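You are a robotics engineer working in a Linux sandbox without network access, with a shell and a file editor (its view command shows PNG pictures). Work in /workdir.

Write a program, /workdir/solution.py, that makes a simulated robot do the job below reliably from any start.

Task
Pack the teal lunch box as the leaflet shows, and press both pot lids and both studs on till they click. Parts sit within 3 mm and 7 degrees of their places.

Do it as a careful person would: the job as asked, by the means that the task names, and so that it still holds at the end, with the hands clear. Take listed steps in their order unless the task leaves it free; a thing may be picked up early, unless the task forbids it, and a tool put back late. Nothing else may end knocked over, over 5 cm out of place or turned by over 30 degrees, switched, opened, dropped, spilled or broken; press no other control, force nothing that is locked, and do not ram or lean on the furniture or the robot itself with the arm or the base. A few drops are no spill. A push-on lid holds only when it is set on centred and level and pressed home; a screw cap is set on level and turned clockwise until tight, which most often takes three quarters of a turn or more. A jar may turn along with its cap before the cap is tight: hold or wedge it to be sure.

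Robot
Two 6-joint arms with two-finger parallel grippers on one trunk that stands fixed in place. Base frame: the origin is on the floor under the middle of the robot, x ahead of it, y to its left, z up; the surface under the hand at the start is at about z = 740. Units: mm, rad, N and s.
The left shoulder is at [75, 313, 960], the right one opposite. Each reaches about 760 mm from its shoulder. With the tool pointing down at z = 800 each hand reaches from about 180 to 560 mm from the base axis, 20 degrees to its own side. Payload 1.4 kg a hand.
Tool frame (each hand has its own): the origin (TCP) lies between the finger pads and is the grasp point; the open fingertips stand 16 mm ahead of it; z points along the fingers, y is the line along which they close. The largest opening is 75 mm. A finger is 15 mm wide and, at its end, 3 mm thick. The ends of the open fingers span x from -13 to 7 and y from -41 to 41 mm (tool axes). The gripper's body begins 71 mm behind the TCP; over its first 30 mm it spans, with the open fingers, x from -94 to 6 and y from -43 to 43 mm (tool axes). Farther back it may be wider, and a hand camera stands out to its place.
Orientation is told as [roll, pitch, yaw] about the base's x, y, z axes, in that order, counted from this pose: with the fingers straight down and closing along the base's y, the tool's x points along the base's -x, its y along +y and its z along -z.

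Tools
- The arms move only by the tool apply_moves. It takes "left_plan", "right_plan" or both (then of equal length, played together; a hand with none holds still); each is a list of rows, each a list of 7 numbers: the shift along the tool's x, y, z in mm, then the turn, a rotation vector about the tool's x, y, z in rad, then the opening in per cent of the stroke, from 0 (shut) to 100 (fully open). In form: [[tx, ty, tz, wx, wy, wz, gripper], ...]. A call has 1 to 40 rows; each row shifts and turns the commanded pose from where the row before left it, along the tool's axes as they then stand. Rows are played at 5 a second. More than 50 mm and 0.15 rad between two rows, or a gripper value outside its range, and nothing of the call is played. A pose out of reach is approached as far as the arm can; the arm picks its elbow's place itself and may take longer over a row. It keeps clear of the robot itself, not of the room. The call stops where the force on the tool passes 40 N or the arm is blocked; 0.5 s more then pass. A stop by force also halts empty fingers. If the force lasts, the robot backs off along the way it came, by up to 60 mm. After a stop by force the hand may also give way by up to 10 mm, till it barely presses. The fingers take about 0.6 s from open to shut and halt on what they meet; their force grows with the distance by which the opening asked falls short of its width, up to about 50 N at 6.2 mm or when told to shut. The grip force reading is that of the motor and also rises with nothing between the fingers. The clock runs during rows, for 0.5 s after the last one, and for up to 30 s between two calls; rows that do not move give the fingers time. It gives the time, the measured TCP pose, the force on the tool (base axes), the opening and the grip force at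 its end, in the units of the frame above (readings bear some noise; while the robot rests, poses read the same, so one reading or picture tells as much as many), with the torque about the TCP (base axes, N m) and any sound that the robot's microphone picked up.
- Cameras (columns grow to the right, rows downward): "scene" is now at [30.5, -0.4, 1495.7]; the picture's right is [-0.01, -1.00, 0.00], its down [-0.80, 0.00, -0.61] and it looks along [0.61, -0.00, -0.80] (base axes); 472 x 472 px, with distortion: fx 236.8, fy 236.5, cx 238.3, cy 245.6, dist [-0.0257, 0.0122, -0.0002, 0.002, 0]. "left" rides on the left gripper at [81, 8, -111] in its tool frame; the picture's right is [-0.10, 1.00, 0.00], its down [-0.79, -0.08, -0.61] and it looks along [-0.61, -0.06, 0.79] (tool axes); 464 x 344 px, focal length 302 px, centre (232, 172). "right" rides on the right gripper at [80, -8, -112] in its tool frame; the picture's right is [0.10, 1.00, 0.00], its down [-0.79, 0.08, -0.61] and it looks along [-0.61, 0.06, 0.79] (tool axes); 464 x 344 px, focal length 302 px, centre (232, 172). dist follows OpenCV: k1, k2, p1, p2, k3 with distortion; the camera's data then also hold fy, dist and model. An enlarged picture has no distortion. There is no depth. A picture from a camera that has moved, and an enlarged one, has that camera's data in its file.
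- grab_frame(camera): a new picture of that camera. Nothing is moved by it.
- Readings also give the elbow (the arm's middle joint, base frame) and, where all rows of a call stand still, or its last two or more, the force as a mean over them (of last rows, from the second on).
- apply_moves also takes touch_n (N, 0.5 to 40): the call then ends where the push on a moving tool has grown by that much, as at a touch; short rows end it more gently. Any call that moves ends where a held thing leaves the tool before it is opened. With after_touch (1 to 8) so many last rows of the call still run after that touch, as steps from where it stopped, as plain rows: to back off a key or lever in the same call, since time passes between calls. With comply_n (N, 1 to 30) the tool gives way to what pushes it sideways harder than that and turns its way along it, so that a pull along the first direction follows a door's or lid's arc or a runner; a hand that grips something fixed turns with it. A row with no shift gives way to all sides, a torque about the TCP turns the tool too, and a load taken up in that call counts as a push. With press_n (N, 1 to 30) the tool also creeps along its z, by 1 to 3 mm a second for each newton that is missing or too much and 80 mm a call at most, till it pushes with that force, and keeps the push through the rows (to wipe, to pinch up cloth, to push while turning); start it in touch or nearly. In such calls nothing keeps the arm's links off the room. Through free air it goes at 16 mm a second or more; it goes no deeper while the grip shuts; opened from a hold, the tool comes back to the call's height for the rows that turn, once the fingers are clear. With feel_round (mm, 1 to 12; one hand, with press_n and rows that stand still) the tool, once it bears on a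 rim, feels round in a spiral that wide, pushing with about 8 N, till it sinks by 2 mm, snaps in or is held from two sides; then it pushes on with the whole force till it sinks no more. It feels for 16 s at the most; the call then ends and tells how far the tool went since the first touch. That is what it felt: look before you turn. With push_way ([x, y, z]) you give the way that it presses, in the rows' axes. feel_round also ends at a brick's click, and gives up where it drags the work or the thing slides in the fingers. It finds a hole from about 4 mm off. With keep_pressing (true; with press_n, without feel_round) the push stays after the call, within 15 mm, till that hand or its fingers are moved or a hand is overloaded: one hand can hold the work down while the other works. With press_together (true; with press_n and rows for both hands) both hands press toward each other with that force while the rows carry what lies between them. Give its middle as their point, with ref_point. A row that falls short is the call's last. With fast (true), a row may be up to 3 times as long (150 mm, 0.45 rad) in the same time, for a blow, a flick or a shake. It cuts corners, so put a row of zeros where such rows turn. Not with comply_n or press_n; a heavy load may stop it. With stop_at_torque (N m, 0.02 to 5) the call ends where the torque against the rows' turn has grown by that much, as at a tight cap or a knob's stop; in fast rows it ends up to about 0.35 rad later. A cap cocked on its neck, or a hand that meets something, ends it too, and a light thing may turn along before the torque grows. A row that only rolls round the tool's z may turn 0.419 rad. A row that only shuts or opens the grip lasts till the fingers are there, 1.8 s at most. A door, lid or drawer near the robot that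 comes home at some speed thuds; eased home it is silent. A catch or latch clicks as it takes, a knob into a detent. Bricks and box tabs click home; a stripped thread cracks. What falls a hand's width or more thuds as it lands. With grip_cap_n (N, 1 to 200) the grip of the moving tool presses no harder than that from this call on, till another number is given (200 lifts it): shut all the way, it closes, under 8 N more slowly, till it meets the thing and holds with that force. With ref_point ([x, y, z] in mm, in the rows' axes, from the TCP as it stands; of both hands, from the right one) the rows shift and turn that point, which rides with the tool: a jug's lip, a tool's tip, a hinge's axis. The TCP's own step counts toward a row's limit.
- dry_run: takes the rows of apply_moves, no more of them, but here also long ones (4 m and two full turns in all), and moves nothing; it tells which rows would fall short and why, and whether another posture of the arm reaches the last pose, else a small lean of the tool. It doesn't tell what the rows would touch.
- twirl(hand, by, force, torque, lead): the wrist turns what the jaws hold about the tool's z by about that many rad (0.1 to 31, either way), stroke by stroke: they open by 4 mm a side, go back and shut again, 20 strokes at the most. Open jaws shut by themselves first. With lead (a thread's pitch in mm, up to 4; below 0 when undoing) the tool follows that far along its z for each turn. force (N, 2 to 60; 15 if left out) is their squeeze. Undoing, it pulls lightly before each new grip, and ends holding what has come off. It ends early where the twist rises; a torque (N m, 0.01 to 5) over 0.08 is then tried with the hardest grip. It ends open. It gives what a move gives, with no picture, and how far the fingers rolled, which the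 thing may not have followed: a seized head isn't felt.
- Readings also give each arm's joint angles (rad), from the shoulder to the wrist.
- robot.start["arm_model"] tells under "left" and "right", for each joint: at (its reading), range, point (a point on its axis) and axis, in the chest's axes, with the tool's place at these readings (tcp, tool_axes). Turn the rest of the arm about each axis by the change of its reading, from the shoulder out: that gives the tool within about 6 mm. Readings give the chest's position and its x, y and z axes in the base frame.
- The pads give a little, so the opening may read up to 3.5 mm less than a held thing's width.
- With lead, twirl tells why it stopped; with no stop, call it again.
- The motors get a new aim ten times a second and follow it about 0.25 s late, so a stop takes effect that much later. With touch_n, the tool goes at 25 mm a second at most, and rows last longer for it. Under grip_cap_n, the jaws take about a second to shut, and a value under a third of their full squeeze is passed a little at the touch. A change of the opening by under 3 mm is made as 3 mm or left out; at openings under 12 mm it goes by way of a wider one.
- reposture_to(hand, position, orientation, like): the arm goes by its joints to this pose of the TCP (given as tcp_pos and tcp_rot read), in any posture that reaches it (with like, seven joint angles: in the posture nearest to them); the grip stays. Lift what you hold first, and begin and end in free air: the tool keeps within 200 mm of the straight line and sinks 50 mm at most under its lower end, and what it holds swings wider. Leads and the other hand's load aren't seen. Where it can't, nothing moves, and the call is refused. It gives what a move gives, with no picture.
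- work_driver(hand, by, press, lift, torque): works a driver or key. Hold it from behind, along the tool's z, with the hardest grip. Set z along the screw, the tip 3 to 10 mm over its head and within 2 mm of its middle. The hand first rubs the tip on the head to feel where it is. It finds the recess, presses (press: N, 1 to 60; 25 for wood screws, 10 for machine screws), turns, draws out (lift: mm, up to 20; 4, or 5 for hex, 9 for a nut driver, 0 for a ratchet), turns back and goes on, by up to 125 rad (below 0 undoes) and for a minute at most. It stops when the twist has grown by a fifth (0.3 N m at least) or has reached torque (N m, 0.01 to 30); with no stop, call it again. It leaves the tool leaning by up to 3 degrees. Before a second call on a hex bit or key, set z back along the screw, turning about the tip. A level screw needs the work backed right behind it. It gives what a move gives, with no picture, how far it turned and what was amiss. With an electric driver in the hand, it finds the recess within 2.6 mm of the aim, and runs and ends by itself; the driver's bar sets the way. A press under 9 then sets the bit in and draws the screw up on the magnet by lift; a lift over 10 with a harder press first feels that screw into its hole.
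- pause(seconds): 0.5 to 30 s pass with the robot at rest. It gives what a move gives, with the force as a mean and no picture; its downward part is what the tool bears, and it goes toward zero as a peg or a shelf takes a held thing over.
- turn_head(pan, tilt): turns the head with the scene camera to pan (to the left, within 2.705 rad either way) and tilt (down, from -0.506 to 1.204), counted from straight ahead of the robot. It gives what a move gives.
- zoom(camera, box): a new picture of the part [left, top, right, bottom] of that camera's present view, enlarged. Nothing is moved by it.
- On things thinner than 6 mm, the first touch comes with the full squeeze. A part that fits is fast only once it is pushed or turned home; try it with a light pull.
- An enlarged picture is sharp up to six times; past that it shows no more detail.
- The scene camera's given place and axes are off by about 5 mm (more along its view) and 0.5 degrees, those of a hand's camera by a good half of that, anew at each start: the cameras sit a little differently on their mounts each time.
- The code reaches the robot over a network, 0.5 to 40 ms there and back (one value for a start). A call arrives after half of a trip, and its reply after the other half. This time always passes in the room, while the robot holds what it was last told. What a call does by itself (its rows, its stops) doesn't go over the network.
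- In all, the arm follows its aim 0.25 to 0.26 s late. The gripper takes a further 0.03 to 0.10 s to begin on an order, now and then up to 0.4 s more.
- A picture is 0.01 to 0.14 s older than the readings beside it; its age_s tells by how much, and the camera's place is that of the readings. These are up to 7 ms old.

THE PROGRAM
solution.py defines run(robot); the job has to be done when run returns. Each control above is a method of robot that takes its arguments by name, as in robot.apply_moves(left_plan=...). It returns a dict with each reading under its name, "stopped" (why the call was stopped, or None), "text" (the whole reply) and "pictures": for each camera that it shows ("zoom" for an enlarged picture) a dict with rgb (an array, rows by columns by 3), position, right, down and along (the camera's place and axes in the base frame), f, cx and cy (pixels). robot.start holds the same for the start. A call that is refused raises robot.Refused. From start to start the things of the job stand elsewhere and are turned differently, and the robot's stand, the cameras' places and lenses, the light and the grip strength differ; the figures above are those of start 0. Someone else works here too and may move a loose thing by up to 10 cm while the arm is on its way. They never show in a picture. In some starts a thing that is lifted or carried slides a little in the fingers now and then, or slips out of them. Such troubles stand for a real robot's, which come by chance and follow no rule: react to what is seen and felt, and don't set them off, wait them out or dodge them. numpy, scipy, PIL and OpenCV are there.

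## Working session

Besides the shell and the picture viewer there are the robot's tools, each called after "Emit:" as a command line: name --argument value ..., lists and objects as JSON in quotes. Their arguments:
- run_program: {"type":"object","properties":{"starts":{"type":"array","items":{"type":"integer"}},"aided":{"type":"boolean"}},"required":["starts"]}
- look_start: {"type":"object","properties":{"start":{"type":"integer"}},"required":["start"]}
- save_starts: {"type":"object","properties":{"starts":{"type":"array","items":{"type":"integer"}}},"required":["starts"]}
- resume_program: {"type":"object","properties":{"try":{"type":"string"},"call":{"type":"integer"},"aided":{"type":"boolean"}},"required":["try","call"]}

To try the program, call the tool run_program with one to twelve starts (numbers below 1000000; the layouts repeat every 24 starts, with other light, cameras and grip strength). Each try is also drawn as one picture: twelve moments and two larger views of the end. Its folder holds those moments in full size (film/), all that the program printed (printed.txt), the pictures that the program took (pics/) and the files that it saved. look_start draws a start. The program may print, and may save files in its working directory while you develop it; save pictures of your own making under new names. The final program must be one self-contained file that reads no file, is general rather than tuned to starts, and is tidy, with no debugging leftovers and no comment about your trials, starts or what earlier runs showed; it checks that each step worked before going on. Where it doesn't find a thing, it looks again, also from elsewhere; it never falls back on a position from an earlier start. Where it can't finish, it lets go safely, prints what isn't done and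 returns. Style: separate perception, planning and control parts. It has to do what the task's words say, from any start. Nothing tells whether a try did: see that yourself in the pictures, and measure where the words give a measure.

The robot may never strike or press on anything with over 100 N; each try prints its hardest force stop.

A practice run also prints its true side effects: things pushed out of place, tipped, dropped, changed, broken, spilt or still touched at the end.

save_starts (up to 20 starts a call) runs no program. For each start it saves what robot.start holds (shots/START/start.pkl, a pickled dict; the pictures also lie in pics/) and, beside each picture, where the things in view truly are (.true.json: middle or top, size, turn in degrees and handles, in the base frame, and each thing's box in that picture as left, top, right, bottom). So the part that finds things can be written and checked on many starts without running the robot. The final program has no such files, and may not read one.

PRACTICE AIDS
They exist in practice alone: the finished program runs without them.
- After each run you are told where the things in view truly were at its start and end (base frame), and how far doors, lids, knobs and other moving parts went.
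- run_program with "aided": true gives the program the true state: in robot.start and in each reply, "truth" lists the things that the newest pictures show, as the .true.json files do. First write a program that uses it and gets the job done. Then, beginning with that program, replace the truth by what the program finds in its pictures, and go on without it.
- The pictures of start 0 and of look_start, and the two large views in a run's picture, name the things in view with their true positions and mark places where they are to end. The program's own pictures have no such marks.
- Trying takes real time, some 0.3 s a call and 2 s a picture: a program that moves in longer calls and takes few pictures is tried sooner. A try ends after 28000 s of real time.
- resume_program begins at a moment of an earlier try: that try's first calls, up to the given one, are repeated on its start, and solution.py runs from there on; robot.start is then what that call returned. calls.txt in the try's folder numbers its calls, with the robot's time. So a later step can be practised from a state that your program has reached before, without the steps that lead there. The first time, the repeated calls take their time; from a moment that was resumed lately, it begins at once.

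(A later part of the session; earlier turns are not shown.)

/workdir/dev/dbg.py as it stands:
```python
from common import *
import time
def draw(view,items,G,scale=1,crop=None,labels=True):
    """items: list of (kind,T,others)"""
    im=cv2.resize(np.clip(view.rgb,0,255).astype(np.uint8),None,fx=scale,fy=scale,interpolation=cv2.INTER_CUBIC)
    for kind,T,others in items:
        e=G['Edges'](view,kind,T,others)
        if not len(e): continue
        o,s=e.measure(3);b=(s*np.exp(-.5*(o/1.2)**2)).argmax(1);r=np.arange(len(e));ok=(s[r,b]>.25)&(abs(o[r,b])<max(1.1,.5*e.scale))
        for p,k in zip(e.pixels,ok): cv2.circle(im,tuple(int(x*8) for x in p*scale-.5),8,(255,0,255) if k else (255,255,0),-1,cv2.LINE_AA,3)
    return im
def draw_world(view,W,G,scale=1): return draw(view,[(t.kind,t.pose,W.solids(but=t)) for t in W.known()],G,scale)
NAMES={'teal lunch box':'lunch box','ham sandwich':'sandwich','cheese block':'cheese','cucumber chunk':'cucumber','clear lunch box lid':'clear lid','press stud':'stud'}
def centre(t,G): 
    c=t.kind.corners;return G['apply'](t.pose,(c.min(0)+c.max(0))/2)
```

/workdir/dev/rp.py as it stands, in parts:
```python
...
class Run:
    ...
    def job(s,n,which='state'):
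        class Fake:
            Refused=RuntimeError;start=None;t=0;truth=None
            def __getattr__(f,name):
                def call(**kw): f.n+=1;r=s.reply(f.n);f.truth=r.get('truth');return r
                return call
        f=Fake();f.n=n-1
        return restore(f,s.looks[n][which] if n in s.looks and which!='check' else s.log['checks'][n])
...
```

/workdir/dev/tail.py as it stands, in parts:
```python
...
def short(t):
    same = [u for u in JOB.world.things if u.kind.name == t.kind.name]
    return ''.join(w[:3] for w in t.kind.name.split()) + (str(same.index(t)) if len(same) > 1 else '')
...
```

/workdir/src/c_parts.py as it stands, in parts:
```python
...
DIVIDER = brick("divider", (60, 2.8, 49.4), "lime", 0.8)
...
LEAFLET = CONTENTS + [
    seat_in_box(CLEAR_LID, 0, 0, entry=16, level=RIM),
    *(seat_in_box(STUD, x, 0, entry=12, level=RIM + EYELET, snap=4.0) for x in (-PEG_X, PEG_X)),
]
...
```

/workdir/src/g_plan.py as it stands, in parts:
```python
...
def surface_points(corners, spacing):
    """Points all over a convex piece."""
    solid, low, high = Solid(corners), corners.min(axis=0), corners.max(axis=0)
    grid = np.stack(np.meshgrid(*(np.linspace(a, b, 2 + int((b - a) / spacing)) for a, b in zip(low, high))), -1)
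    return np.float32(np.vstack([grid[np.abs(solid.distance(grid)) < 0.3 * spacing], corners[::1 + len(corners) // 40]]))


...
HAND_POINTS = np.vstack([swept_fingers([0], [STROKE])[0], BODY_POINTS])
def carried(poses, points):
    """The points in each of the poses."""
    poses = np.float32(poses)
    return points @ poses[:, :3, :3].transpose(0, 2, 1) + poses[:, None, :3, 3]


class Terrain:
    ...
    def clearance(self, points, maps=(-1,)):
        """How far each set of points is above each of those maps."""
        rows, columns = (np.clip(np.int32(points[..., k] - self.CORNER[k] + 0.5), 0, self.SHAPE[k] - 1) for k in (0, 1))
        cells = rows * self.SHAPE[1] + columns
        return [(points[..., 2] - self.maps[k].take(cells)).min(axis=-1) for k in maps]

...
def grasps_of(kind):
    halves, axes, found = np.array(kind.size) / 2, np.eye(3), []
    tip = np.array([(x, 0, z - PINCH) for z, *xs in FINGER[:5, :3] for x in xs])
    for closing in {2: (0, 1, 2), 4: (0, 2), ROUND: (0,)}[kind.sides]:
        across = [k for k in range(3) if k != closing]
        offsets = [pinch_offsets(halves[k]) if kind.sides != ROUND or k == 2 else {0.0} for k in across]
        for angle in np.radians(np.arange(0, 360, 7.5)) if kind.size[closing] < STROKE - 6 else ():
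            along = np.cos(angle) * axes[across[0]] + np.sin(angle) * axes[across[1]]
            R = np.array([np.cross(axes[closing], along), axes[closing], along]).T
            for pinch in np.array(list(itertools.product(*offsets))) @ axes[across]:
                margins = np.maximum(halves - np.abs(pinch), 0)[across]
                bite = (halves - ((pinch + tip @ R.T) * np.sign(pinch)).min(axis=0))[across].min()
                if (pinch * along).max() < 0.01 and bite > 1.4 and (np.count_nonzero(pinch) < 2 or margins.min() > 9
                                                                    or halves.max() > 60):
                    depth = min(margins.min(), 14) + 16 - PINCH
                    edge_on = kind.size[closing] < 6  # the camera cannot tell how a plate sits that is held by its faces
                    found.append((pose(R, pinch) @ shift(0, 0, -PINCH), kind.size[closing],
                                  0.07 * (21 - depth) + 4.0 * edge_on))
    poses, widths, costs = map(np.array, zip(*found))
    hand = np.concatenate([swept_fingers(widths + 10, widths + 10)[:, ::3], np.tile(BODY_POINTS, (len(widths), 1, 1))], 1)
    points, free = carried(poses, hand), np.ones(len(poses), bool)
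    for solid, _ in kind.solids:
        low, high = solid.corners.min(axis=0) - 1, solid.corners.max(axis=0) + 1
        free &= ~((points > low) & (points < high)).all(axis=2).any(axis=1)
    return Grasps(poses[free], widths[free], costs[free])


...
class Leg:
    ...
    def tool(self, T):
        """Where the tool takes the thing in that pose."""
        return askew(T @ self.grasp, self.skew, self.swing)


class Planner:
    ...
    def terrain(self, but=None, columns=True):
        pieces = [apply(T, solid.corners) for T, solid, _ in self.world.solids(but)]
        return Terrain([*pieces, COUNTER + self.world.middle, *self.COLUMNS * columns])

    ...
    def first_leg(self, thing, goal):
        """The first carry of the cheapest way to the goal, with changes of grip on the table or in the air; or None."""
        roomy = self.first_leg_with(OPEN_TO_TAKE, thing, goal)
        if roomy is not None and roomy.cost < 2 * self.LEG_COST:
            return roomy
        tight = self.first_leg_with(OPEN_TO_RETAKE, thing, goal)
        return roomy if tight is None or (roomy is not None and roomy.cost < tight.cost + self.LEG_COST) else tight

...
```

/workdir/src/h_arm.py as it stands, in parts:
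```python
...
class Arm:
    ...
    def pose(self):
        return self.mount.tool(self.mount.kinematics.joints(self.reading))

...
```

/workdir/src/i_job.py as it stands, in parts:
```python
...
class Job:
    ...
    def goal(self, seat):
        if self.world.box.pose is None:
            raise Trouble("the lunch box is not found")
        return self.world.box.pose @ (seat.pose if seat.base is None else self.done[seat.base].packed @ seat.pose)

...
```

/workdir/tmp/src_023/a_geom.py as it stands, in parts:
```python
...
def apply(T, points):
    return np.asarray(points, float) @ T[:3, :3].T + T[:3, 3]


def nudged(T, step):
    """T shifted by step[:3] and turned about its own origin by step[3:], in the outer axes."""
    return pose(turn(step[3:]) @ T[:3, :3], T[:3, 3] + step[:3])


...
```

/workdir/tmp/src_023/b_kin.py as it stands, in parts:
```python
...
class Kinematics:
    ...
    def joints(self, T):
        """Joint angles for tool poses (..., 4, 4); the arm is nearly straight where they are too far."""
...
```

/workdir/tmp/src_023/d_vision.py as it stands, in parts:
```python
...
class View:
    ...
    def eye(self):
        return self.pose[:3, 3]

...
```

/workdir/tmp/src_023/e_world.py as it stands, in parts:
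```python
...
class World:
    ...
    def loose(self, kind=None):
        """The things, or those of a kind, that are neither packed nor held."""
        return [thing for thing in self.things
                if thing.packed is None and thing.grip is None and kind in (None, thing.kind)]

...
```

```bash
cd /workdir && export OMP_NUM_THREADS=1 && sed -i 's/bite > 1.4 and/bite > 1.3 and/' src/g_plan.py && cd dev && cat > q.py <<'E'
from rp import *
for name,n,seat in (('025_start25',61,1),('025_start33',40,0),('025_start33',40,2)):
    R=Run(name);j=R.job(n,'check');P=j.planner;G=grasps_of(DIVIDER)
    for t in j.world.loose(DIVIDER):
        leg=P.first_leg(t,j.goal(LEAFLET[seat]));print(name,seat,short(t),leg and (leg.hand,leg.width,round(leg.cost,1),leg.direct,leg.skew,leg.swing))
E
python3 q.py; cd ..; dev/sum.sh 025_start25 025_start32 | sed 's/{search[^}]*}//g; s/{SCOUT[^}]*}//g' | cut -c1-5000
```

```text
025_start25 1 div0 ('left', np.float64(60.0), np.float64(1.5), np.True_, 0, 0)
025_start25 1 div2 ('left', np.float64(60.0), np.float64(1.3), np.True_, 0, 0)
025_start33 0 div0 ('left', np.float64(60.0), np.float64(1.3), np.True_, 0, 0)
025_start33 0 div1 ('left', np.float64(60.0), np.float64(1.1), np.True_, 0, 0)
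025_start33 0 div2 ('left', np.float64(60.0), np.float64(1.1), np.True_, 0, 0)
025_start33 2 div0 ('left', np.float64(60.0), np.float64(1.3), np.True_, 0, 0)
025_start33 2 div1 ('left', np.float64(60.0), np.float64(1.3), np.True_, 0, 0)
025_start33 2 div2 ('left', np.float64(60.0), np.float64(1.3), np.True_, 0, 0)
#### 025_start25
0 divider @34: l w3 L21 ok(-0.3,0.6) ## 1 divider @61: l w60 L20 VIA {stopover None HANDOVER w3 cost13.5} ## 1 divider @89: X X ok(-0.1,0.4) ## 2 divider @110: l w60 L28 VIA {stopover None HANDOVER w3 cost12.1} {TROUBLE the left arm was stopped: TEST DROP}  {RECOVERED div0 [501.   2. 745.] 0 ERR[ 0.9 -0.6  0.6] tilt 0/90} ## 2 divider @132: {TROUBLE no divider is found that can be taken} ## 2 divider @142: {TROUBLE no divider is found that can be taken} ## 2 divider @152: {TROUBLE no divider is found that can be taken} {GIVE UP divider} ## 3 ice pack @152: l w15 L22 {TROUBLE the left arm was stopped: TEST DROP}  {RECOVERED icepac [665. 283. 764.] 18 ERR[ 7.3 -1.4  2.1] tilt 18/105} ## 3 ice pack @176: l w50 L36 VIA ## 3 ice pack @199: r w15 L38 ok(0.3,0.6) ## 4 sandwich @227: l w52 L22 ok(-1.0,-0.4) ## 5 sandwich @255: l w52 L8 ok(0.7,0.2) ## 6 cheese @287: l w32 L53 VIA {TROUBLE the left arm was stopped: TEST DROP}  {RECOVERED che [341. 298. 764.] 0 ERR[3.2 2.6 0.1] tilt 0/90} ## 6 cheese @309: l w44 L0 VIA ## 6 cheese @331: r w32 L38 ok(-0.7,-1.8) ## 7 cucumber @363: r w35 L22  ok(0.2,1.0) ## 8 flapjack @398: l w48 L37 OFF(-1.3,-1.7) ## 8 flapjack @429: r w48 L30 s-4/0 ok(-0.2,-2.2) ## 9 red pot @460: l w52 L21 ok(0.3,-0.1) ## 10 yellow pot @488: l w52 L37 ok(-0.1,-0.7) ## 11 red pot lid @515: r w58 L0 {TROUBLE the right arm was stopped: TEST DROP}  {lost: ['redpotlid'] 0.9s} {RECOVERED redpotlid None [([481.0, -60.0, 784.0], 0)]} ## 11 red pot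 lid @540:  {lost: ['div0', 'redpotlid'] 1.4s}               {TROUBLE no red pot lid is found that can be taken}  {lost: ['div0', 'redpotlid'] 1.3s} ## 11 red pot lid @587:  {lost: ['div0', 'redpotlid'] 1.2s}               {TROUBLE no red pot lid is found that can be taken}  {lost: ['div0', 'redpotlid'] 1.2s} ## 11 red pot lid @634:  {lost: ['div0', 'redpotlid'] 1.2s}               {TROUBLE no red pot lid is found that can be taken} {GIVE UP red pot lid} ## 12 yellow pot lid @671: r w58 L15 snapF11 ok(0.5,0.1) ## review: | fla [-0.2 -2.2] | cuc [0.1 0.9] | san0 [0.5 0.4] | san1 [-0.9 -0.3] | che [-1.  -2.2] ## 6 cheese @702: r w32 L15  ## 6 cheese @704: r w32 L11 ok(1.4,-1.8) ## 7 cucumber @732: r w35 L23  ## 8 flapjack @734: r w48 L37 s-4/0 OFF(1.5,-2.2) ## 8 flapjack @761: r w48 L38 s-4/0 ok(0.7,1.8) ## 13 clear lid @792: r w69 L30 {TROUBLE the right arm was stopped: TEST DROP}  {lost: ['clelid', 'div0', 'redpotlid'] 4.7s} {RECOVERED clelid None [([530.0, 12.0, 813.0], 7)]} ## 13 clear lid @813:  {lost: ['clelid', 'div0', 'redpotlid'] 4.5s}               {TROUBLE no clear lid is found that can be taken}  {lost: ['clelid', 'div0', 'redpotlid'] 4.8s} ## 13 clear lid @859:  {lost: ['clelid', 'div0', 'redpotlid'] 5.4s}               {TROUBLE no clear lid is found that can be taken}  {lost: ['clelid', 'div0', 'redpotlid'] 4.9s} ## 13 clear lid @905:  {lost: ['clelid', 'div0', 'redpotlid'] 4.9s}               {TROUBLE no clear lid is found that can be taken} {GIVE UP clear lid} ## 14 stud @941: r w20 L37 {TROUBLE the lunch box is not where it was}  {lost: ['clelid', 'div0', 'redpotlid'] 4.2s} {RECOVERED stu0 held} ## 14 stud @964: slid#970[-0.0,-0.0,-0.1,-0.2,8.5,0.1] X X X X X X X insFAIL slid#995[-0.9,-0.1,-0.1,0.3,9.5,-0.7] X X X X X X X insFAIL heldFalse#1019 {TROUBLE the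 stud is not seen in the fingers} heldFalse#1022 {lost: ['lunbox', 'redpotlid'] 7.3s} {RECOVERED stu0 [ 288. -311.  750.] 0} ## 14 stud @1039: {TROUBLE the lunch box is not found} {lost: ['lunbox', 'redpotlid'] 3.4s} ## 14 stud @1049: {TROUBLE the lunch box is not found} {END NOT DONE} {time 1228.7 cpu 214}
#### 025_start32
0 divider @34: l w3 L2 ok(-0.2,0.1) ## 1 divider @60: l w3 L15 ok(-0.4,0.5) ## 2 divider @86: l w3 L3 s4/0 ok(-0.4,0.6) ## 3 ice pack @113: l w15 L8 {TROUBLE the left arm was stopped: TEST DROP}  {RECOVERED icepac [466.  79. 813.] 0 ERR[ 5.6  0.5 11.9] tilt 0/90} ## 3 ice pack @136: l w15 L45  ## 3 ice pack @138: l w15 L8   ## 3 ice pack @142: l w15 L8   {GIVE UP ice pack} ## 4 sandwich @147: l w52 L7 ok(-0.5,1.6) ## 5 sandwich @181: l w52 L38 s4/0 VIA slid#192[-5.2,0.3,0.4,-0.1,-7.4,0.3] ## 5 sandwich @200: r w52 L37 {TROUBLE the lunch box is not where it was}  {RECOVERED san0 held} ## 5 sandwich @223: OFF(-0.5,3.9) ## 5 sandwich @234: l w52 L1 ok(-0.1,0.0) ## 6 cheese @255: l w48 L7 {TROUBLE the left arm was stopped: TEST DROP}  {RECOVERED che [351. 125. 756.] 0 ERR[ 0.3 -0.2  0.2] tilt 0/90} ## 6 cheese @276: l w48 L7 VIA ## 6 cheese @297: l w48 L38 slid#312[-13.0,-0.1,-10.8,0.2,-8.9,-0.0]  OFF(3.1,-110.1,z-10.0,a87.3) ## 6 cheese @329: l w48 L0 VIA {GIVE UP cheese} ## 7 cucumber @349: {TROUBLE no cucumber is found that can be taken}  {lost: ['icepac'] 1.4s} ## 7 cucumber @359: l w35 L38  ok(-1.0,-1.0) ## 8 flapjack @383: l w48 L15 OFF(-0.2,2.7,a1.6) ## 8 flapjack @415: l w48 L15 ok(1.3,0.4) ## 9 red pot @448: l w52 L1 ok(-0.6,0.9) ## 10 yellow pot @472: l w52 L22 ok(-0.7,0.6) ## 11 red pot lid @499: r w58 L0 {TROUBLE the right arm was stopped: TEST DROP}  {lost: ['icepac', 'redpotlid'] 1.3s} {RECOVERED redpotlid None [([421.0, -5.0, 784.0], 0)]} ##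 11 red pot lid @524:  {lost: ['icepac', 'redpotlid'] 1.6s}               {TROUBLE no red pot lid is found that can be taken}  {lost: ['icepac', 'redpotlid'] 1.3s} ## 11 red pot lid @571:  {lost: ['icepac', 'redpotlid'] 1.3s}               {TROUBLE no red pot lid is found that can be taken}  {lost: ['icepac', 'redpotlid'] 1.7s} ## 11 red pot lid @618:  {lost: ['icepac', 'redpotlid'] 1.5s}               {TROUBLE no red pot lid is found that can be taken} {GIVE UP red pot lid} ## 12 yellow pot lid @655: r w58 L23 snapF10 ok(0.6,-0.4) ## review:   ## 4 sandwich @683:  {lost: ['icepac', 'redpotlid', 'san0'] 3.9s} l w52 L9   ## 4 sandwich @696: {lost: ['redpotlid', 'san0', 'san1'] 11.1s}               {TROUBLE no sandwich is found that can be taken}  {lost: ['redpotlid', 'san0', 'san1'] 9.5s} ## 4 sandwich @743:  {lost: ['redpotlid', 'san0', 'san1'] 9.6s}               {TROUBLE no sandwich is found that can be taken}  {lost: ['redpotlid', 'san0', 'san1'] 10.1s} ## 4 sandwich @789:  {lost: ['redpotlid', 'san0', 'san1'] 10.7s}               {TROUBLE no sandwich is found that can be taken} {END NOT DONE} {time 1154.3 cpu 305}
```

```bash
cd /workdir; dev/sum.sh 025_start27 025_start33 | sed 's/{search[^}]*}//g; s/{SCOUT[^}]*}//g; s/   */ /g' | cut -c1-4500; grep -l "left the tool" runs/*/trace.txt | while read f; do echo $f; grep -B3 "STOP.*left the tool" $f | grep "take\|STOP" | cut -c1-170; done
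```

```text
#### 025_start27
0 divider @34: l w3 L8 ok(-0.4,0.7) ## 1 divider @61: l w3 L30 ok(-0.4,0.6) ## 2 divider @87: l w3 L30 s-4/0 ok(-0.0,-0.0) ## 3 ice pack @113: l w15 L15 s4/0 {TROUBLE the left arm was stopped: TEST DROP} {RECOVERED icepac [568. 197. 777.] 2 ERR[ 7.7 3.3 -9.6] tilt 2/0} ## 3 ice pack @137: l w15 L24 X ok(0.0,0.1) ## 4 sandwich @165: l w52 L22 {TROUBLE the left arm was stopped: TEST DROP} {RECOVERED san0 [290. 23. 763.] 0 ERR[-0.4 0.3 0.3] tilt 0/0} ## 4 sandwich @186: l w52 L15 heldFalse#198 {TROUBLE the sandwich is not seen in the fingers} heldFalse#200 heldFalse#202 {RECOVERED san0 [284. 4. 763.] 0 ERR[ 2.5 3.5 -3.1] tilt 0/90} ## 4 sandwich @220: l w52 L22 ## 4 sandwich @222: l w52 L31 OFF(-1.4,-1.6) {GIVE UP sandwich} ## 5 sandwich @243: l w52 L23 ok(-0.5,-0.4) ## 6 cheese @266: l w48 L15 {TROUBLE the lunch box is not where it was} {RECOVERED che held} ## 6 cheese @289: ## 6 cheese @297: r w48 L7 heldFalse#309 {TROUBLE the cheese is not seen in the fingers} heldFalse#312 {TROUBLE the right arm was stopped: stopped in row 4 (right hand): the held thing left the tool; the commanded pose is now the measured one} {GIVE UP cheese} heldFalse#315 ## 7 cucumber @324: l w35 L38 {TROUBLE the left arm was stopped: TEST DROP} {RECOVERED cuc [648. 198. 762.] 0 ERR[-0.2 -0.7 0.3] tilt 0/0} ## 7 cucumber @345: l w35 L38 ok(0.4,0.5) ## 8 flapjack @375: r w48 L37 {TROUBLE the right arm was stopped: TEST DROP} {RECOVERED fla [ 525. -118. 768.] 0 ERR[ 0.2 -0.5 0.2] tilt 0/90} ## 8 flapjack @397: r w43 L22 VIA {stopover [270. 127. 764.] HANDOVER w48 cost11.1} {TROUBLE the fingers did not close on the flapjack} {RECOVERED fla held} ## 8 flapjack @437: {stopover [270. 127. 764.] HANDOVER w48 cost11.4} {TROUBLE the fingers did not close on the flapjack} {RECOVERED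 fla held} ## 8 flapjack @467: {stopover [270. 127. 764.] HANDOVER w48 cost11.4} {TROUBLE the fingers did not close on the flapjack} {GIVE UP flapjack} {TROUBLE the right arm does not reach there} {TROUBLE the left arm was stopped: stopped in row 2 (left hand): the arm was blocked (hand on the other arm); the commanded pose is now the measured on} {TROUBLE the left arm does not reach there} {TROUBLE the left arm does not reach there} ## 9 red pot @497: {stopover [ 280. -283. 764.] HANDOVER w32 cost9.5} ## 9 red pot @512: X X X OFF(2.6,5.8,a10.1) ## 9 red pot @538: l w52 L2 VIA ## 9 red pot @555: r w52 L8 heldFalse#567 {TROUBLE the red pot is not seen in the fingers} heldFalse#569 {END NOT DONE} {time 762.8 cpu 89}
#### 025_start33
{lost: ['yelpot', 'san1'] 16.6s} {lost: ['yelpot', 'san1'] 7.6s} ## 0 divider @40: l w3 L23 {TROUBLE the left arm was stopped: TEST DROP} heldFalse#54 {stopover None HANDOVER w60 cost15.6} heldFalse#56 {lost: ['san1'] 5.2s} {RECOVERED div2 [638. 159. 775.] 0 ERR[2.3 0.1 0.2] tilt 0/0} ## 0 divider @75: l w3 L30 s-4/0 X X X X X X X insFAIL X X ok(1.1,0.7,a2.1) ## 1 divider @137: l w60 L36 s4/-28 VIA {TROUBLE the fingers did not close on the divider} {lost: ['san1'] 5.8s} ## 1 divider @159: l w60 L38 s0/34 VIA {TROUBLE the fingers did not close on the divider} {lost: ['san1'] 6.6s} ## 1 divider @179: l w60 L38 s0/34 VIA {TROUBLE the fingers did not close on the divider} {TROUBLE the left arm does not reach there} {GIVE UP divider} ## 2 divider @190: l w60 L36 s-4/28 VIA {TROUBLE the fingers did not close on the divider} {lost: ['san1'] 6.9s} ## 2 divider @213: l w60 L23 s0/-34 VIA {TROUBLE the fingers did not close on the divider} {lost: ['san1'] 6.6s} ## 2 divider @234: l w60 L46 s0/-34 VIA {TROUBLE the fingers did not close on the divider} {lost: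 ['san1'] 6.0s} ## 2 divider @253: l w60 L24 s0/-34 VIA {TROUBLE the fingers did not close on the divider} {GIVE UP divider} ## 3 ice pack @263: l w50 L15 VIA {stopover [310. 24. 747.] HANDOVER w15 cost9.8} ## 3 ice pack @288: {#289 421.4s {} w 0.0 g 3.7 F [-0.4, -0.7, 0.5] STOP stopped in row 5 (right hand): the held thing left the tool; the commanded pose is now the measure} {TROUBLE the right arm was stopped: stopped in row 5 (right hand): the held thing left the tool; the commanded pose is now the measured one} {lost: ['san1'] 6.6s} {RECOVERED icepac [251. 1. 747.] 0 ERR[0.1 1.5 0.6] tilt 0/90} ## 3 ice pack @300: l w50 L23 VIA {stopover [310. 24. 747.] HANDOVER w15 cost9.6} ## 3 ice pack @326: ok(0.4,1.0) ## 4 sandwich @341: {lost: ['san1'] 7.1s} l w52 L21 slid#358[-0.0,-0.1,1.1,0.4,-5.5,-0.0] {TROUBLE the left arm was stopped: stopped in row 2 (left hand): the force on the tool passed its limit at 40 N (the readings are from after the stop);} heldFalse#367 slid#369[5.5,0.0,-9.2,-0.2,31.1,0.2] {lost: ['san1'] 6.8s} {RECOVERED san0 [330. 14. 763.] 0 ERR[-0. 1.3 0.4] tilt 0/0} ## 4 sandwich @384: {lost: ['san1'] 8.0s} l w52 L22 OFF(-0.7,1.9) ## 4 sandwich @421: {lost: ['san1'] 6.0s} l w52 L23 ok(0.7,0.7) ## 5 sandwich @457: {lost: ['san1'] 1.6s} l w52 L23 OFF(2.1,0.4) ## 5 sandwich @490: l w52 L23 OFF(2.9,0.5) ## 5 sandwich @519: l w52 L15 ok(1.1,0.2) ## 6 cheese @541: l w32 L23 ok(-0.1,-0.1) ## 7 cucumber @572: l w35 L37 {TROUBLE the left arm was stopped: TEST DROP} {RECOVERED cuc [470. 261. 772.] 0 ERR[1.2 0.6 0.2] tilt 0/0} ## 7 cucumber @593: l w35 L37 ok(-0.9,-1.8) ## 8 flapjack @619: r w32 L45 slid#628[-4.3,-0.1,-1.5,0.1,-0.1,-0.2] {TROUBLE the right arm was stopped: TEST DROP} {RECOVERED fla held} ## 8 flapjack @646: slid#652[4.4,0.1,2.2,-0.3,2.6,-0.1] ok(0.0,1.0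) ## 9 red pot @666: l w52 L29 ok(-0.6,0.0) ## 10 yellow pot @692: l w52 L38 slid#709[2.5,0.4,0.5,-0.6,4.6,0.5] ok(0.3,0.1) ## 11 red pot lid @718: r w58 L0 snapF15 ok(1.1,0.5) ## 12 yellow pot lid @745: r w58 L7 {TROUBLE the right arm was stopped: TEST DROP} {RECOVERED yelpotlid [ 310. -348. 746.] 0 ERR[-2.6 -0. 0.2] tilt 0/0} ## 12 yellow pot lid @766: r w58 L7 snapF14 ok(0.1,0.3) ## review: | fla [0.1 1. ] | cuc [-0.9 -1.9] | san0 [0.8 0.5] | san1 [1.2 0.2] | che [-0.1 -0.1] ## 13 clear lid @793: r w69 L23 ok(-0.1,0.0) ## 14 stud @820: l w20 L0 snapF14 ok(-0.3,0.3) ## 15 stud @849: r w20 L30 snapF19 ok(0.5,0.1) {time 1140.3 cpu 215}
runs/013_start0/trace.txt
  take icepac left at [618. 488. 775.] w15 lean37 skew18 cost5.9 
   #107 122.0s {} w 0.0 g 3.4 F [3.1, 0.3, -0.9] STOP stopped in row 3 (left hand): the held thing left the tool; the commanded pose is now the measured one stopped in ro
runs/017_start3/trace.txt
   #438 486.7s {} w 15.2 g 0.0 F [-3.3, -3.9, 0.3] STOP stopped in row 20 (right hand): the held thing left the tool; the commanded pose is now the measured one 
runs/018_start3/trace.txt
   #393 416.9s {} w 0.0 g 17.9 F [2.3, -0.5, -1.9] STOP stopped in row 4 (right hand): the held thing left the tool; the commanded pose is now the measured one 
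runs/023_start7/trace.txt
   #170 195.3s {} w 26.3 g 0.1 F [1.7, -0.9, 0.7] STOP stopped in row 9 (left hand): the held thing left the tool; the commanded pose is now the measured one 
runs/025_start27/trace.txt
   #313 404.1s {} w 31.6 g 0.1 F [-0.6, 0.0, -0.3] STOP stopped in row 4 (right hand): the held thing left the tool; the commanded pose is now the measured one 
runs/025_start33/trace.txt
   #289 421.4s {} w 0.0 g 3.7 F [-0.4, -0.7, 0.5] STOP stopped in row 5 (right hand): the held thing left the tool; the commanded pose is now the measured one heard: thud
```

```bash
cd /workdir; export OMP_NUM_THREADS=1; awk '/^== 4 sandwich @186/,/^== 5 sandwich/' runs/025_start27/trace.txt | cut -c1-230 | head -40; awk '/^== 6 cheese @266/,/^== 7 cuc/' runs/025_start27/trace.txt | cut -c1-230 | head -50; cd dev; python3 rp.py 025_start27 188 195 198 299 306 309 s=1 c=3
```

```text
== 4 sandwich @186 t=231.7
  take san0 left at [290.  23. 763.] w52 lean15 skew0/0 cost1.9 
  look#188 l cam1.0/0.1 san0:87
   #192 245.6s {'grip_cap_n': 3.5} w 44.6 g 3.0 F [0.2, -0.1, -0.3]  
  look#196 l held[True 76 [ 0.7  0.  -0.4  0.1  0.2  0.1]] cam0.0/0.0  ERR[-0.4 -0.8  0.4] tilt 0/0
  look#198 l held[False 31/44 [0. 0. 0. 0. 0. 0.]] cam1.4/0.4 lunbox:16n192 fooboa:62 (1.1s) ERR[ 45.2   3.4 -11.3] tilt 0/76
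  TROUBLE the sandwich is not seen in the fingers
  look#200 l held[False 33/33 [0. 0. 0. 0. 0. 0.]] cam0.1/0.0 lunbox:15n192 fooboa:60 (1.0s) ERR[ 44.6   3.2 -11.1] tilt 0/76
  stopover [280.  -3. 763.] 
  look#202 l held[False 22/37 [0. 0. 0. 0. 0. 0.]] cam0.0/0.0  ERR[ 28.1 -16.7 -11.5] tilt 1/76
  inspect#208 cam0.0/0.0 lunbox:11n212 san0:29n201 fooboa:85 fla:77 ERR[27.9 -7.6 -2.8] tilt 0/90
   search [('san0', None)]
  look#210 r cam0.0/0.0 lunbox:12n81
   search [('san0', array([284.,   4., 763.]))]
  survey#213 cam0.0/0.0 lunbox:73d29 fooboa:88 lidboa:70 clelid:87 redpot:77 yelpot:71 redpotlid:93 yelpotlid:96 fla:81 cuc:83 san0:41n139 san1:76 che:95 stu0:92 stu1:89
   lost: [] 1.0s
  RECOVERED san0 [284.   4. 763.] 0 ERR[ 2.5  3.5 -3.1] tilt 0/90 
== 4 sandwich @220 t=279.7
  take san0 left at [284.   4. 763.] w52 lean22 skew0/0 cost2.2 
  look#222 l cam0.4/0.1 lunbox:84 san0:23n167
   search [('san0', array([281.,   0., 766.]))]
== 4 sandwich @222 t=285.3
  take san1 left at [643. 245. 763.] w52 lean31 skew0/0 cost2.5 
  look#224 l cam0.9/0.1 fooboa:73 san1:86
   #227 296.8s {'grip_cap_n': 3.5} w 46.5 g 2.2 F [-4.9, 1.4, 0.1]  
  look#231 l held[True 87 [ 0.2  0.1 -1.   0.   0.5  0.5]] cam0.4/0.1 fooboa:77d2 ERR[ 1.4 -1.2  1.5] tilt 0/1
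  look#233 l held[True 83 [ 0.1  0.  -0.2 -0.1  0.1 -0.1]] cam0.9/0.2 lunbox:61 fooboa:58d2 ERR[0.5 1.  0.4] tilt 0/0
  look#236 l held[True 85 [-0.1  0.   0.1  0.  -0.1 -0. ]] cam0.8/0.1 lunbox:51 fooboa:56 ERR[ 0.9 -0.1  0.4] tilt 0/0
   place
  look#239 l cam0.6/0.2 lunbox:56 fooboa:32n39 ERR[1.4 0.  0.6] tilt 0/0
   -> True lag [0.  0.1 2.4]
  inspect#243 cam0.0/0.0 lunbox:72 lidboa:82 san1:63d3 ERR[0.5 0.8 0. ] tilt 1/0
  sits False [-1.4 -1.6 -0.1  0.5  0.5  1.2]
GIVE UP sandwich
== 5 sandwich @243 t=314.0
== 6 cheese @266 t=344.7
  take che left at [335. 256. 762.] w48 lean15 skew0/0 cost1.1 
  look#268 l cam1.8/0.3 fooboa:84d4 che:96 fla:78 yelpot:81
   #271 353.2s {'grip_cap_n': 3.5} w 47.8 g 4.3 F [0.3, -0.8, 0.6]  
  look#275 l held[True 95 [-0.8  0.2 -0.  -0.5 -0.2  0.1]] cam0.3/0.0 fooboa:88 fla:59 ERR[0.6 0.2 0.3] tilt 0/0
  look#277 l held[True 89 [-0.7 -0.  -0.   0.1 -0.3 -0.3]] cam0.0/0.0 lunbox:5n425 fooboa:40n47 lidboa:12n30 clelid:17n11 ERR[-13.7 -47.6   0. ] tilt 3/5
  TROUBLE the lunch box is not where it was
  look#279 l held[True 90 [-0.3 -0.   0.1  0.  -0.2 -0.1]] cam0.0/0.0 lunbox:5n425 fooboa:37n46 lidboa:12n30 clelid:17n11 ERR[-13.4 -47.8   0. ] tilt 3/5
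  survey#282 cam0.0/0.0 lunbox:5n437 fooboa:91d6 lidboa:61 clelid:88 redpot:75 yelpot:72 redpotlid:90 yelpotlid:95 fla:82 cuc:83 san0:57d2 stu0:92 stu1:86
   search [('lunbox', array([480., -94., 740.]))]
   lost: [] 1.9s
  RECOVERED che held 
== 6 cheese @289 t=366.1
  stopover [270. 127. 762.] 
  look#291 l held[True 94 [-0.1 -0.1  0.   0.  -0.2  0. ]] cam0.5/0.1 fooboa:81 san0:82 ERR[-0.7 -0.7 -1.1] tilt 0/3
  inspect#297 cam0.0/0.0 lunbox:47n31 san0:81 fooboa:86 che:95 fla:85 ERR[-0.3  0.4  0.3] tilt 0/0
== 6 cheese @297 t=381.5
  take che right at [270. 127. 762.] w48 lean7 skew0/0 cost1.1 
  look#299 r cam3.0/0.6 che:96 fooboa:85d3 fla:80
   #303 392.0s {'grip_cap_n': 3.5} w 47.6 g 6.9 F [0.2, 0.6, 1.5]  
  look#307 r held[True 95 [-0.2  0.  -0.1 -0.1  0.  -0.1]] cam0.6/0.1 fooboa:81d2 fla:76 ERR[-1.5 -0.1  1.4] tilt 0/0
  look#309 r held[False 3/26 [0. 0. 0. 0. 0. 0.]] cam2.3/0.9 lunbox:59d16 lidboa:50 fooboa:54 (1.0s) ERR[  4.  -14.1  12.2] tilt 9/53
  TROUBLE the cheese is not seen in the fingers
  look#312 r held[False 1/27 [0. 0. 0. 0. 0. 0.]] cam0.2/0.0 lunbox:57 lidboa:50 fooboa:54 ERR[  4.3 -14.6  13.2] tilt 9/54
  stopover [270. 127. 762.] 
   #313 404.1s {} w 31.6 g 0.1 F [-0.6, 0.0, -0.3] STOP stopped in row 4 (right hand): the held thing left the tool; the commanded pose is now the measured one 
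  TROUBLE the right arm was stopped: stopped in row 4 (right hand): the held thing left the tool; the commanded pose is now the measured one
GIVE UP cheese
  stopover [270. 127. 762.] 
  look#315 r held[False 0/0 [0. 0. 0. 0. 0. 0.]] cam0.8/0.3 fooboa:87d2 fla:79 ERR[-79.  189.7  25.9] tilt 1/90
  inspect#321 cam0.0/0.0 lunbox:48n26 san0:85 fooboa:93d3 che:0n63 fla:85 ERR[-79.8 189.8   6.3] tilt 0/90
   search [('che', None)]
  look#323 l cam1.0/0.1 fooboa:86 fla:83 san0:66
   search [('che', None)]
== 7 cucumber @324 t=425.1Traceback (most recent call last):
  File "/workdir/dev/rp.py", line 40, in <module>
    show([R.reply(n)['pictures'].popitem()[1]['rgb'] if 'raw' in sys.argv else R.overlay(n,int(o.get('s',1))) for n in ns],cols=int(o.get('c',3)),labels=ns)
                                                                               ~~~~~~~~~^^^^^^^^^^^^^^^^^^^^^
  File "/workdir/dev/rp.py", line 28, in overlay
    j,v=s.redo(n);h=s.looks[n]['hand'];W=j.world;items=[(t.kind,t.pose,W.solids(but=t)) for t in W.known()]
        ~~~~~~^^^
  File "/workdir/dev/rp.py", line 21, in redo
    j=s.job(n);h=s.looks[n]['hand']
  File "/workdir/dev/rp.py", line 19, in job
    return restore(f,s.looks[n][which] if n in s.looks and which!='check' else s.log['checks'][n])
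                                                                               ~~~~~~~~~~~~~~~^^^
KeyError: 195
```

```bash
cd /workdir/dev; export OMP_NUM_THREADS=1; python3 rp.py 025_start27 196 198 202 307 309 312 s=1 c=3; awk '/^== 8 flapjack @397/,/^== 9 red pot @555/' ../runs/025_start27/trace.txt | cut -c1-200 | head -32;awk '/^== 9 red pot @555/,/^time/' ../runs/025_start27/trace.txt | cut -c1-200 | head -12
```

```text
== 8 flapjack @397 t=510.8
  take fla right at [ 525. -118.  768.] w43 lean22 skew0/0 cost12.5 VIA
  look#399 r cam2.1/0.2 lunbox:48n323 lidboa:62 fla:79
   #402 522.2s {'grip_cap_n': 3.5} w 41.2 g 6.1 F [-1.1, -0.2, 1.3]  
  look#406 r held[True 95 [-0.6 -0.1 -0.5 -0.1  0.  -0.2]] cam0.2/0.1 lunbox:57 lidboa:65 ERR[0.2 0.3 0.9] tilt 0/90
  stopover [270. 127. 764.] HANDOVER w48 cost11.1
  look#408 r held[True 90 [ 0.  -0.  -0.1 -0.   0.  -0. ]] cam0.9/0.1 fooboa:81 ERR[0.5 1.3 2. ] tilt 31/103
  look#412 l cam1.2/0.7 lunbox:53 fla:82d4
  look#414 l cam0.7/0.1 lunbox:58 fla:81 san0:71
   settle x4 miss 3.5/1.5
   #421 549.4s {'grip_cap_n': 3.5} w 0.0 g 0.4 F [-2.5, 1.4, 2.8]  
  TROUBLE the fingers did not close on the flapjack
  look#427 r held[True 93 [ 0.   0.   0.  -0.1  0.1  0. ]] cam0.3/0.0 fooboa:83 ERR[2.1 2.3 1.6] tilt 31/103
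  survey#430 cam0.0/0.0 lunbox:75d2 fooboa:90 lidboa:69 clelid:87 redpot:75 yelpot:74 redpotlid:90 yelpotlid:94 san0:56 che:96 stu0:92 stu1:89
   lost: [] 0.8s
  RECOVERED fla held 
== 8 flapjack @437 t=565.8
  stopover [270. 127. 764.] HANDOVER w48 cost11.4
  look#439 r held[True 91 [-0.  -0.  -0.   0.   0.1 -0. ]] cam0.7/0.1 fooboa:80d2 ERR[1.9 0.9 1.6] tilt 31/104
  look#442 l cam0.3/0.1 lunbox:51 fla:82d4
  look#444 l cam0.3/0.1 lunbox:58 fla:78 san0:67
   settle x4 miss 2.2/1.5
   #451 590.9s {'grip_cap_n': 3.5} w 0.0 g 8.3 F [-4.3, 1.8, 0.0]  
  TROUBLE the fingers did not close on the flapjack
  look#457 r held[True 92 [ 0.  -0.  -0.1  0.1  0.1 -0.1]] cam0.3/0.1 fooboa:83d2 ERR[2.5 2.7 1.7] tilt 31/104
  survey#460 cam0.0/0.0 lunbox:76 fooboa:90 lidboa:69 clelid:87 redpot:75 yelpot:73 redpotlid:90 yelpotlid:94 san0:56 che:96 stu0:92 stu1:89
   lost: [] 0.8s
  RECOVERED fla held 
== 8 flapjack @467 t=607.5
  stopover [270. 127. 764.] HANDOVER w48 cost11.4
  look#469 r held[True 90 [ 0. -0. -0.  0.  0.  0.]] cam0.5/0.1 fooboa:84d2 ERR[3.2 1.  0.6] tilt 31/104
  look#472 l cam0.2/0.1 lunbox:48n144 fla:84d5
== 9 red pot @555 t=722.9
  take redpot right at [274. 129. 761.] w52 lean8 skew0/0 cost1.6 
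  look#557 r cam0.8/0.2 redpot:52 fooboa:78
   #561 733.9s {'grip_cap_n': 15.0} w 51.1 g 9.4 F [-0.7, 1.2, 0.3]  
  look#565 r held[True 75 [ 0.7 -0.1 -1.2  0.5  0.  -0.1]] cam0.9/0.1 fooboa:86d4 ERR[ 0.5 -0.3  1.5] tilt 0/0
  look#567 r held[False 26/47 [0. 0. 0. 0. 0. 0.]] cam0.8/0.2 lunbox:4n271 lidboa:0n20 fla:1n23 stu1:82 che:88 (1.2s) ERR[ 17.7 -52.9  -7.2] tilt 0/76
  TROUBLE the red pot is not seen in the fingers
  stopover [280. 128. 761.] 
  look#569 r held[False 23/42 [0. 0. 0. 0. 0. 0.]] cam0.1/0.1 fooboa:80 ERR[ 17.5 -52.6  -7.6] tilt 0/76
  inspect#575 cam0.0/0.0 lunbox:0n42 san0:84 fooboa:86d5 redpot:10n122 ERR[ 27.9 -52.7  -3.8] tilt 0/89
   search [('redpot', None)]
  look#577 l cam0.9/0.2 fooboa:87 san0:74
```

View /workdir/tmp/a.png

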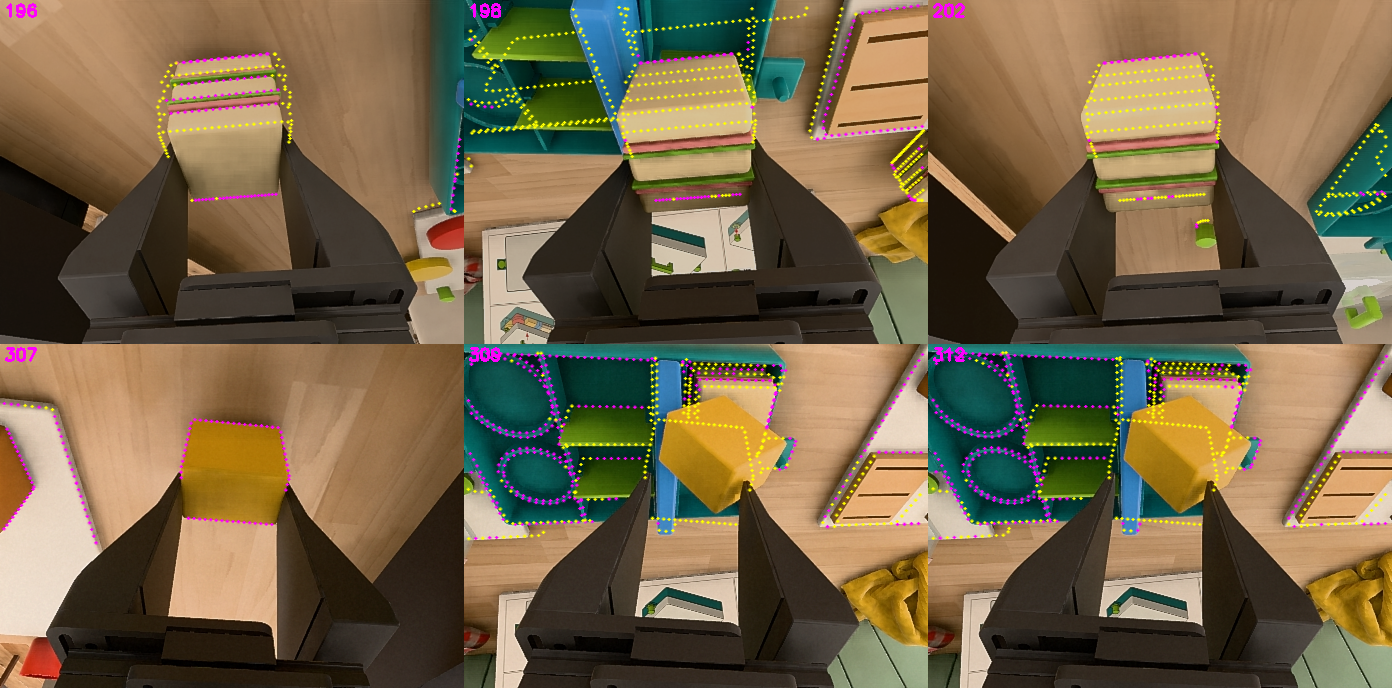

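```bash
cd /workdir/dev; export OMP_NUM_THREADS=1; cat > q.py <<'E'
from rp import *
R=Run('025_start27')
for n in (196,307,565):
    j=R.job(n,'after');h=R.looks[n]['hand'];a=j.arms[h];c=R.calls[n+1];rows=np.array(c['kw'][h+'_plan'])
    print(n,h,len(rows),c['time']-R.calls[n]['time'],'box',j.world.box.pose[:3,3].round(),c['text'][:0])
    T=a.aim;ter=j.planner.terrain(columns=False);P=np.float32(apply(a.load.grip,surface_points(a.load.kind.corners,10)))
    for r in rows:
        T=T@nudged(np.eye(4),r[:6]);q=a.mount.kinematics.joints(T);X=a.mount.tool(q)
        print('  ',X[:3,3].round(),'lean%.0f'%np.degrees(np.arccos(-X[2,2])),'cl',ter.clearance(carried([X],P),(0,))[0].round(),ter.clearance(carried([X],HAND_POINTS),(0,))[0].round(),np.degrees(q).round())
    print(c[h+'_tcp_pos'],T[:3,3].round(1),c[h+'_ft_force'],c[h+'_gripper_width'])
E
python3 q.py; ls ../runs/025_start27/film | head -20
```

```text
00_0s.png
01_35s.png
02_79s.png
03_106s.png
04_135s.png
05_173s.png
06_246s.png
07_308s.png
08_387s.png
09_478s.png
10_662s.png
11_763s.pngTraceback (most recent call last):
  File "/workdir/dev/q.py", line 5, in <module>
    print(n,h,len(rows),c['time']-R.calls[n]['time'],'box',j.world.box.pose[:3,3].round(),c['text'][:0])
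                                  ~~~~~~~~~~^^^^^^^^
KeyError: 'time'
```

```bash
cd /workdir/dev; export OMP_NUM_THREADS=1; sed -i "s/c\['time'\]-R.calls\[n\]\['time'\]/c['time']-R.calls[n-1]['time']/" q.py; python3 q.py
```

```text
196 left 18 4.300000000000011 box [462. -46. 740.] 
   [303.  21. 811.] lean15 cl [31.] [54.] [-48.  28. 109.  36.  15.  57.]
   [317.  19. 823.] lean15 cl [43.] [66.] [-47.  28. 105.  38.  14.  51.]
   [330.  17. 834.] lean15 cl [54.] [77.] [-46.  29. 101.  40.  13.  46.]
   [343.  16. 846.] lean15 cl [66.] [81.] [-44.  30.  97.  43.  12.  40.]
   [357.  15. 853.] lean15 cl [74.] [93.] [-43.  31.  93.  44.  11.  34.]
   [369.  14. 856.] lean15 cl [22.] [67.] [-42.  33.  90.  45.   9.  28.]
   [382.  14. 856.] lean15 cl [22.] [85.] [-41.  35.  87.  46.   8.  22.]
   [395.  13. 857.] lean15 cl [23.] [79.] [-40.  37.  84.  46.   6.  16.]
   [408.  14. 857.] lean15 cl [23.] [48.] [-39.  39.  80.  48.   5.  11.]
   [421.  14. 857.] lean15 cl [23.] [47.] [-38.  41.  76.  49.   3.   5.]
   [433.  15. 857.] lean15 cl [23.] [46.] [-37.  43.  72.  50.   1.  -1.]
   [446.  16. 857.] lean15 cl [23.] [46.] [-36.  46.  68.  52.  -0.  -7.]
   [459.  18. 857.] lean15 cl [22.] [45.] [-35.  48.  63.  55.  -2. -12.]
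   [472.  21. 856.] lean15 cl [22.] [45.] [-33.  51.  58.  57.  -3. -18.]
   [485.  24. 856.] lean15 cl [22.] [45.] [-32.  55.  52.  61.  -5. -24.]
   [498.  28. 855.] lean15 cl [71.] [44.] [-31.  58.  45.  65.  -6. -30.]
   [498.  28. 842.] lean15 cl [58.] [31.] [-31.  58.  48.  62.  -6. -30.]
   [498.  28. 842.] lean15 cl [58.] [31.] [-31.  58.  48.  62.  -6. -30.]
[492.0, 32.6, 843.0] [492.8  33.  841.1] [2.1, -1.3, 0.0] 44.6
307 right 14 3.8999999999999773 box [480. -94. 740.] 
   [289. 110. 817.] lean7 cl [28.] [61.] [ 63.  54.  61.  57.  -4. -21.]
   [308.  93. 825.] lean7 cl [37.] [69.] [ 59.  52.  62.  58.  -3. -17.]
   [326.  76. 834.] lean7 cl [45.] [77.] [ 56.  50.  64.  58.  -3. -12.]
   [342.  57. 842.] lean7 cl [53.] [85.] [53. 49. 66. 58. -2. -8.]
   [357.  38. 849.] lean7 cl [61.] [93.] [50. 47. 67. 58. -1. -4.]
   [371.  19. 857.] lean7 cl [68.] [71.] [47. 45. 68. 59. -1.  0.]
   [384.  -1. 861.] lean7 cl [38.] [62.] [43. 44. 70. 59. -0.  4.]
   [396. -21. 864.] lean7 cl [25.] [53.] [40. 42. 72. 58.  0.  9.]
   [406. -42. 866.] lean7 cl [23.] [55.] [37. 41. 73. 58.  1. 13.]
   [416. -62. 866.] lean7 cl [23.] [55.] [34. 40. 75. 57.  1. 17.]
   [424. -83. 866.] lean7 cl [23.] [55.] [31. 39. 77. 57.  2. 21.]
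   [ 431. -105.  866.] lean7 cl [73.] [55.] [27. 38. 79. 56.  3. 26.]
   [ 431. -105.  862.] lean7 cl [69.] [51.] [27. 38. 80. 55.  3. 26.]
   [ 431. -105.  862.] lean7 cl [69.] [51.] [27. 38. 80. 55.  3. 26.]
[431.2, -68.2, 871.9] [425.1 -98.3 863.3] [0.3, 5.7, 8.0] 45.1
565 right 11 3.400000000000091 box [ 482. -101.  740.] 
   [301. 101. 808.] lean8 cl [32.] [51.] [60. 54. 63. 55. -2. -2.]
   [329.  74. 820.] lean8 cl [45.] [63.] [55. 51. 66. 55. -3. -8.]
   [355.  45. 833.] lean8 cl [58.] [76.] [ 51.  48.  68.  56.  -3. -14.]
   [378.  13. 844.] lean8 cl [69.] [47.] [ 46.  46.  71.  56.  -4. -21.]
   [399. -22. 849.] lean8 cl [23.] [42.] [ 41.  43.  74.  56.  -5. -27.]
   [417. -59. 852.] lean8 cl [22.] [41.] [ 36.  41.  77.  55.  -6. -34.]
   [431. -98. 852.] lean8 cl [23.] [47.] [ 31.  39.  81.  55.  -6. -41.]
   [ 441. -137.  851.] lean8 cl [23.] [63.] [ 26.  37.  84.  54.  -7. -48.]
   [ 447. -178.  850.] lean8 cl [28.] [47.] [ 21.  35.  88.  53.  -7. -56.]
   [ 447. -178.  842.] lean8 cl [20.] [38.] [ 21.  36.  89.  51.  -7. -56.]
   [ 447. -178.  842.] lean8 cl [20.] [38.] [ 21.  36.  89.  51.  -7. -56.]
[443.9, -169.7, 842.1] [ 441.9 -172.1  839.6] [-0.9, -0.6, 0.0] 51.0
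```

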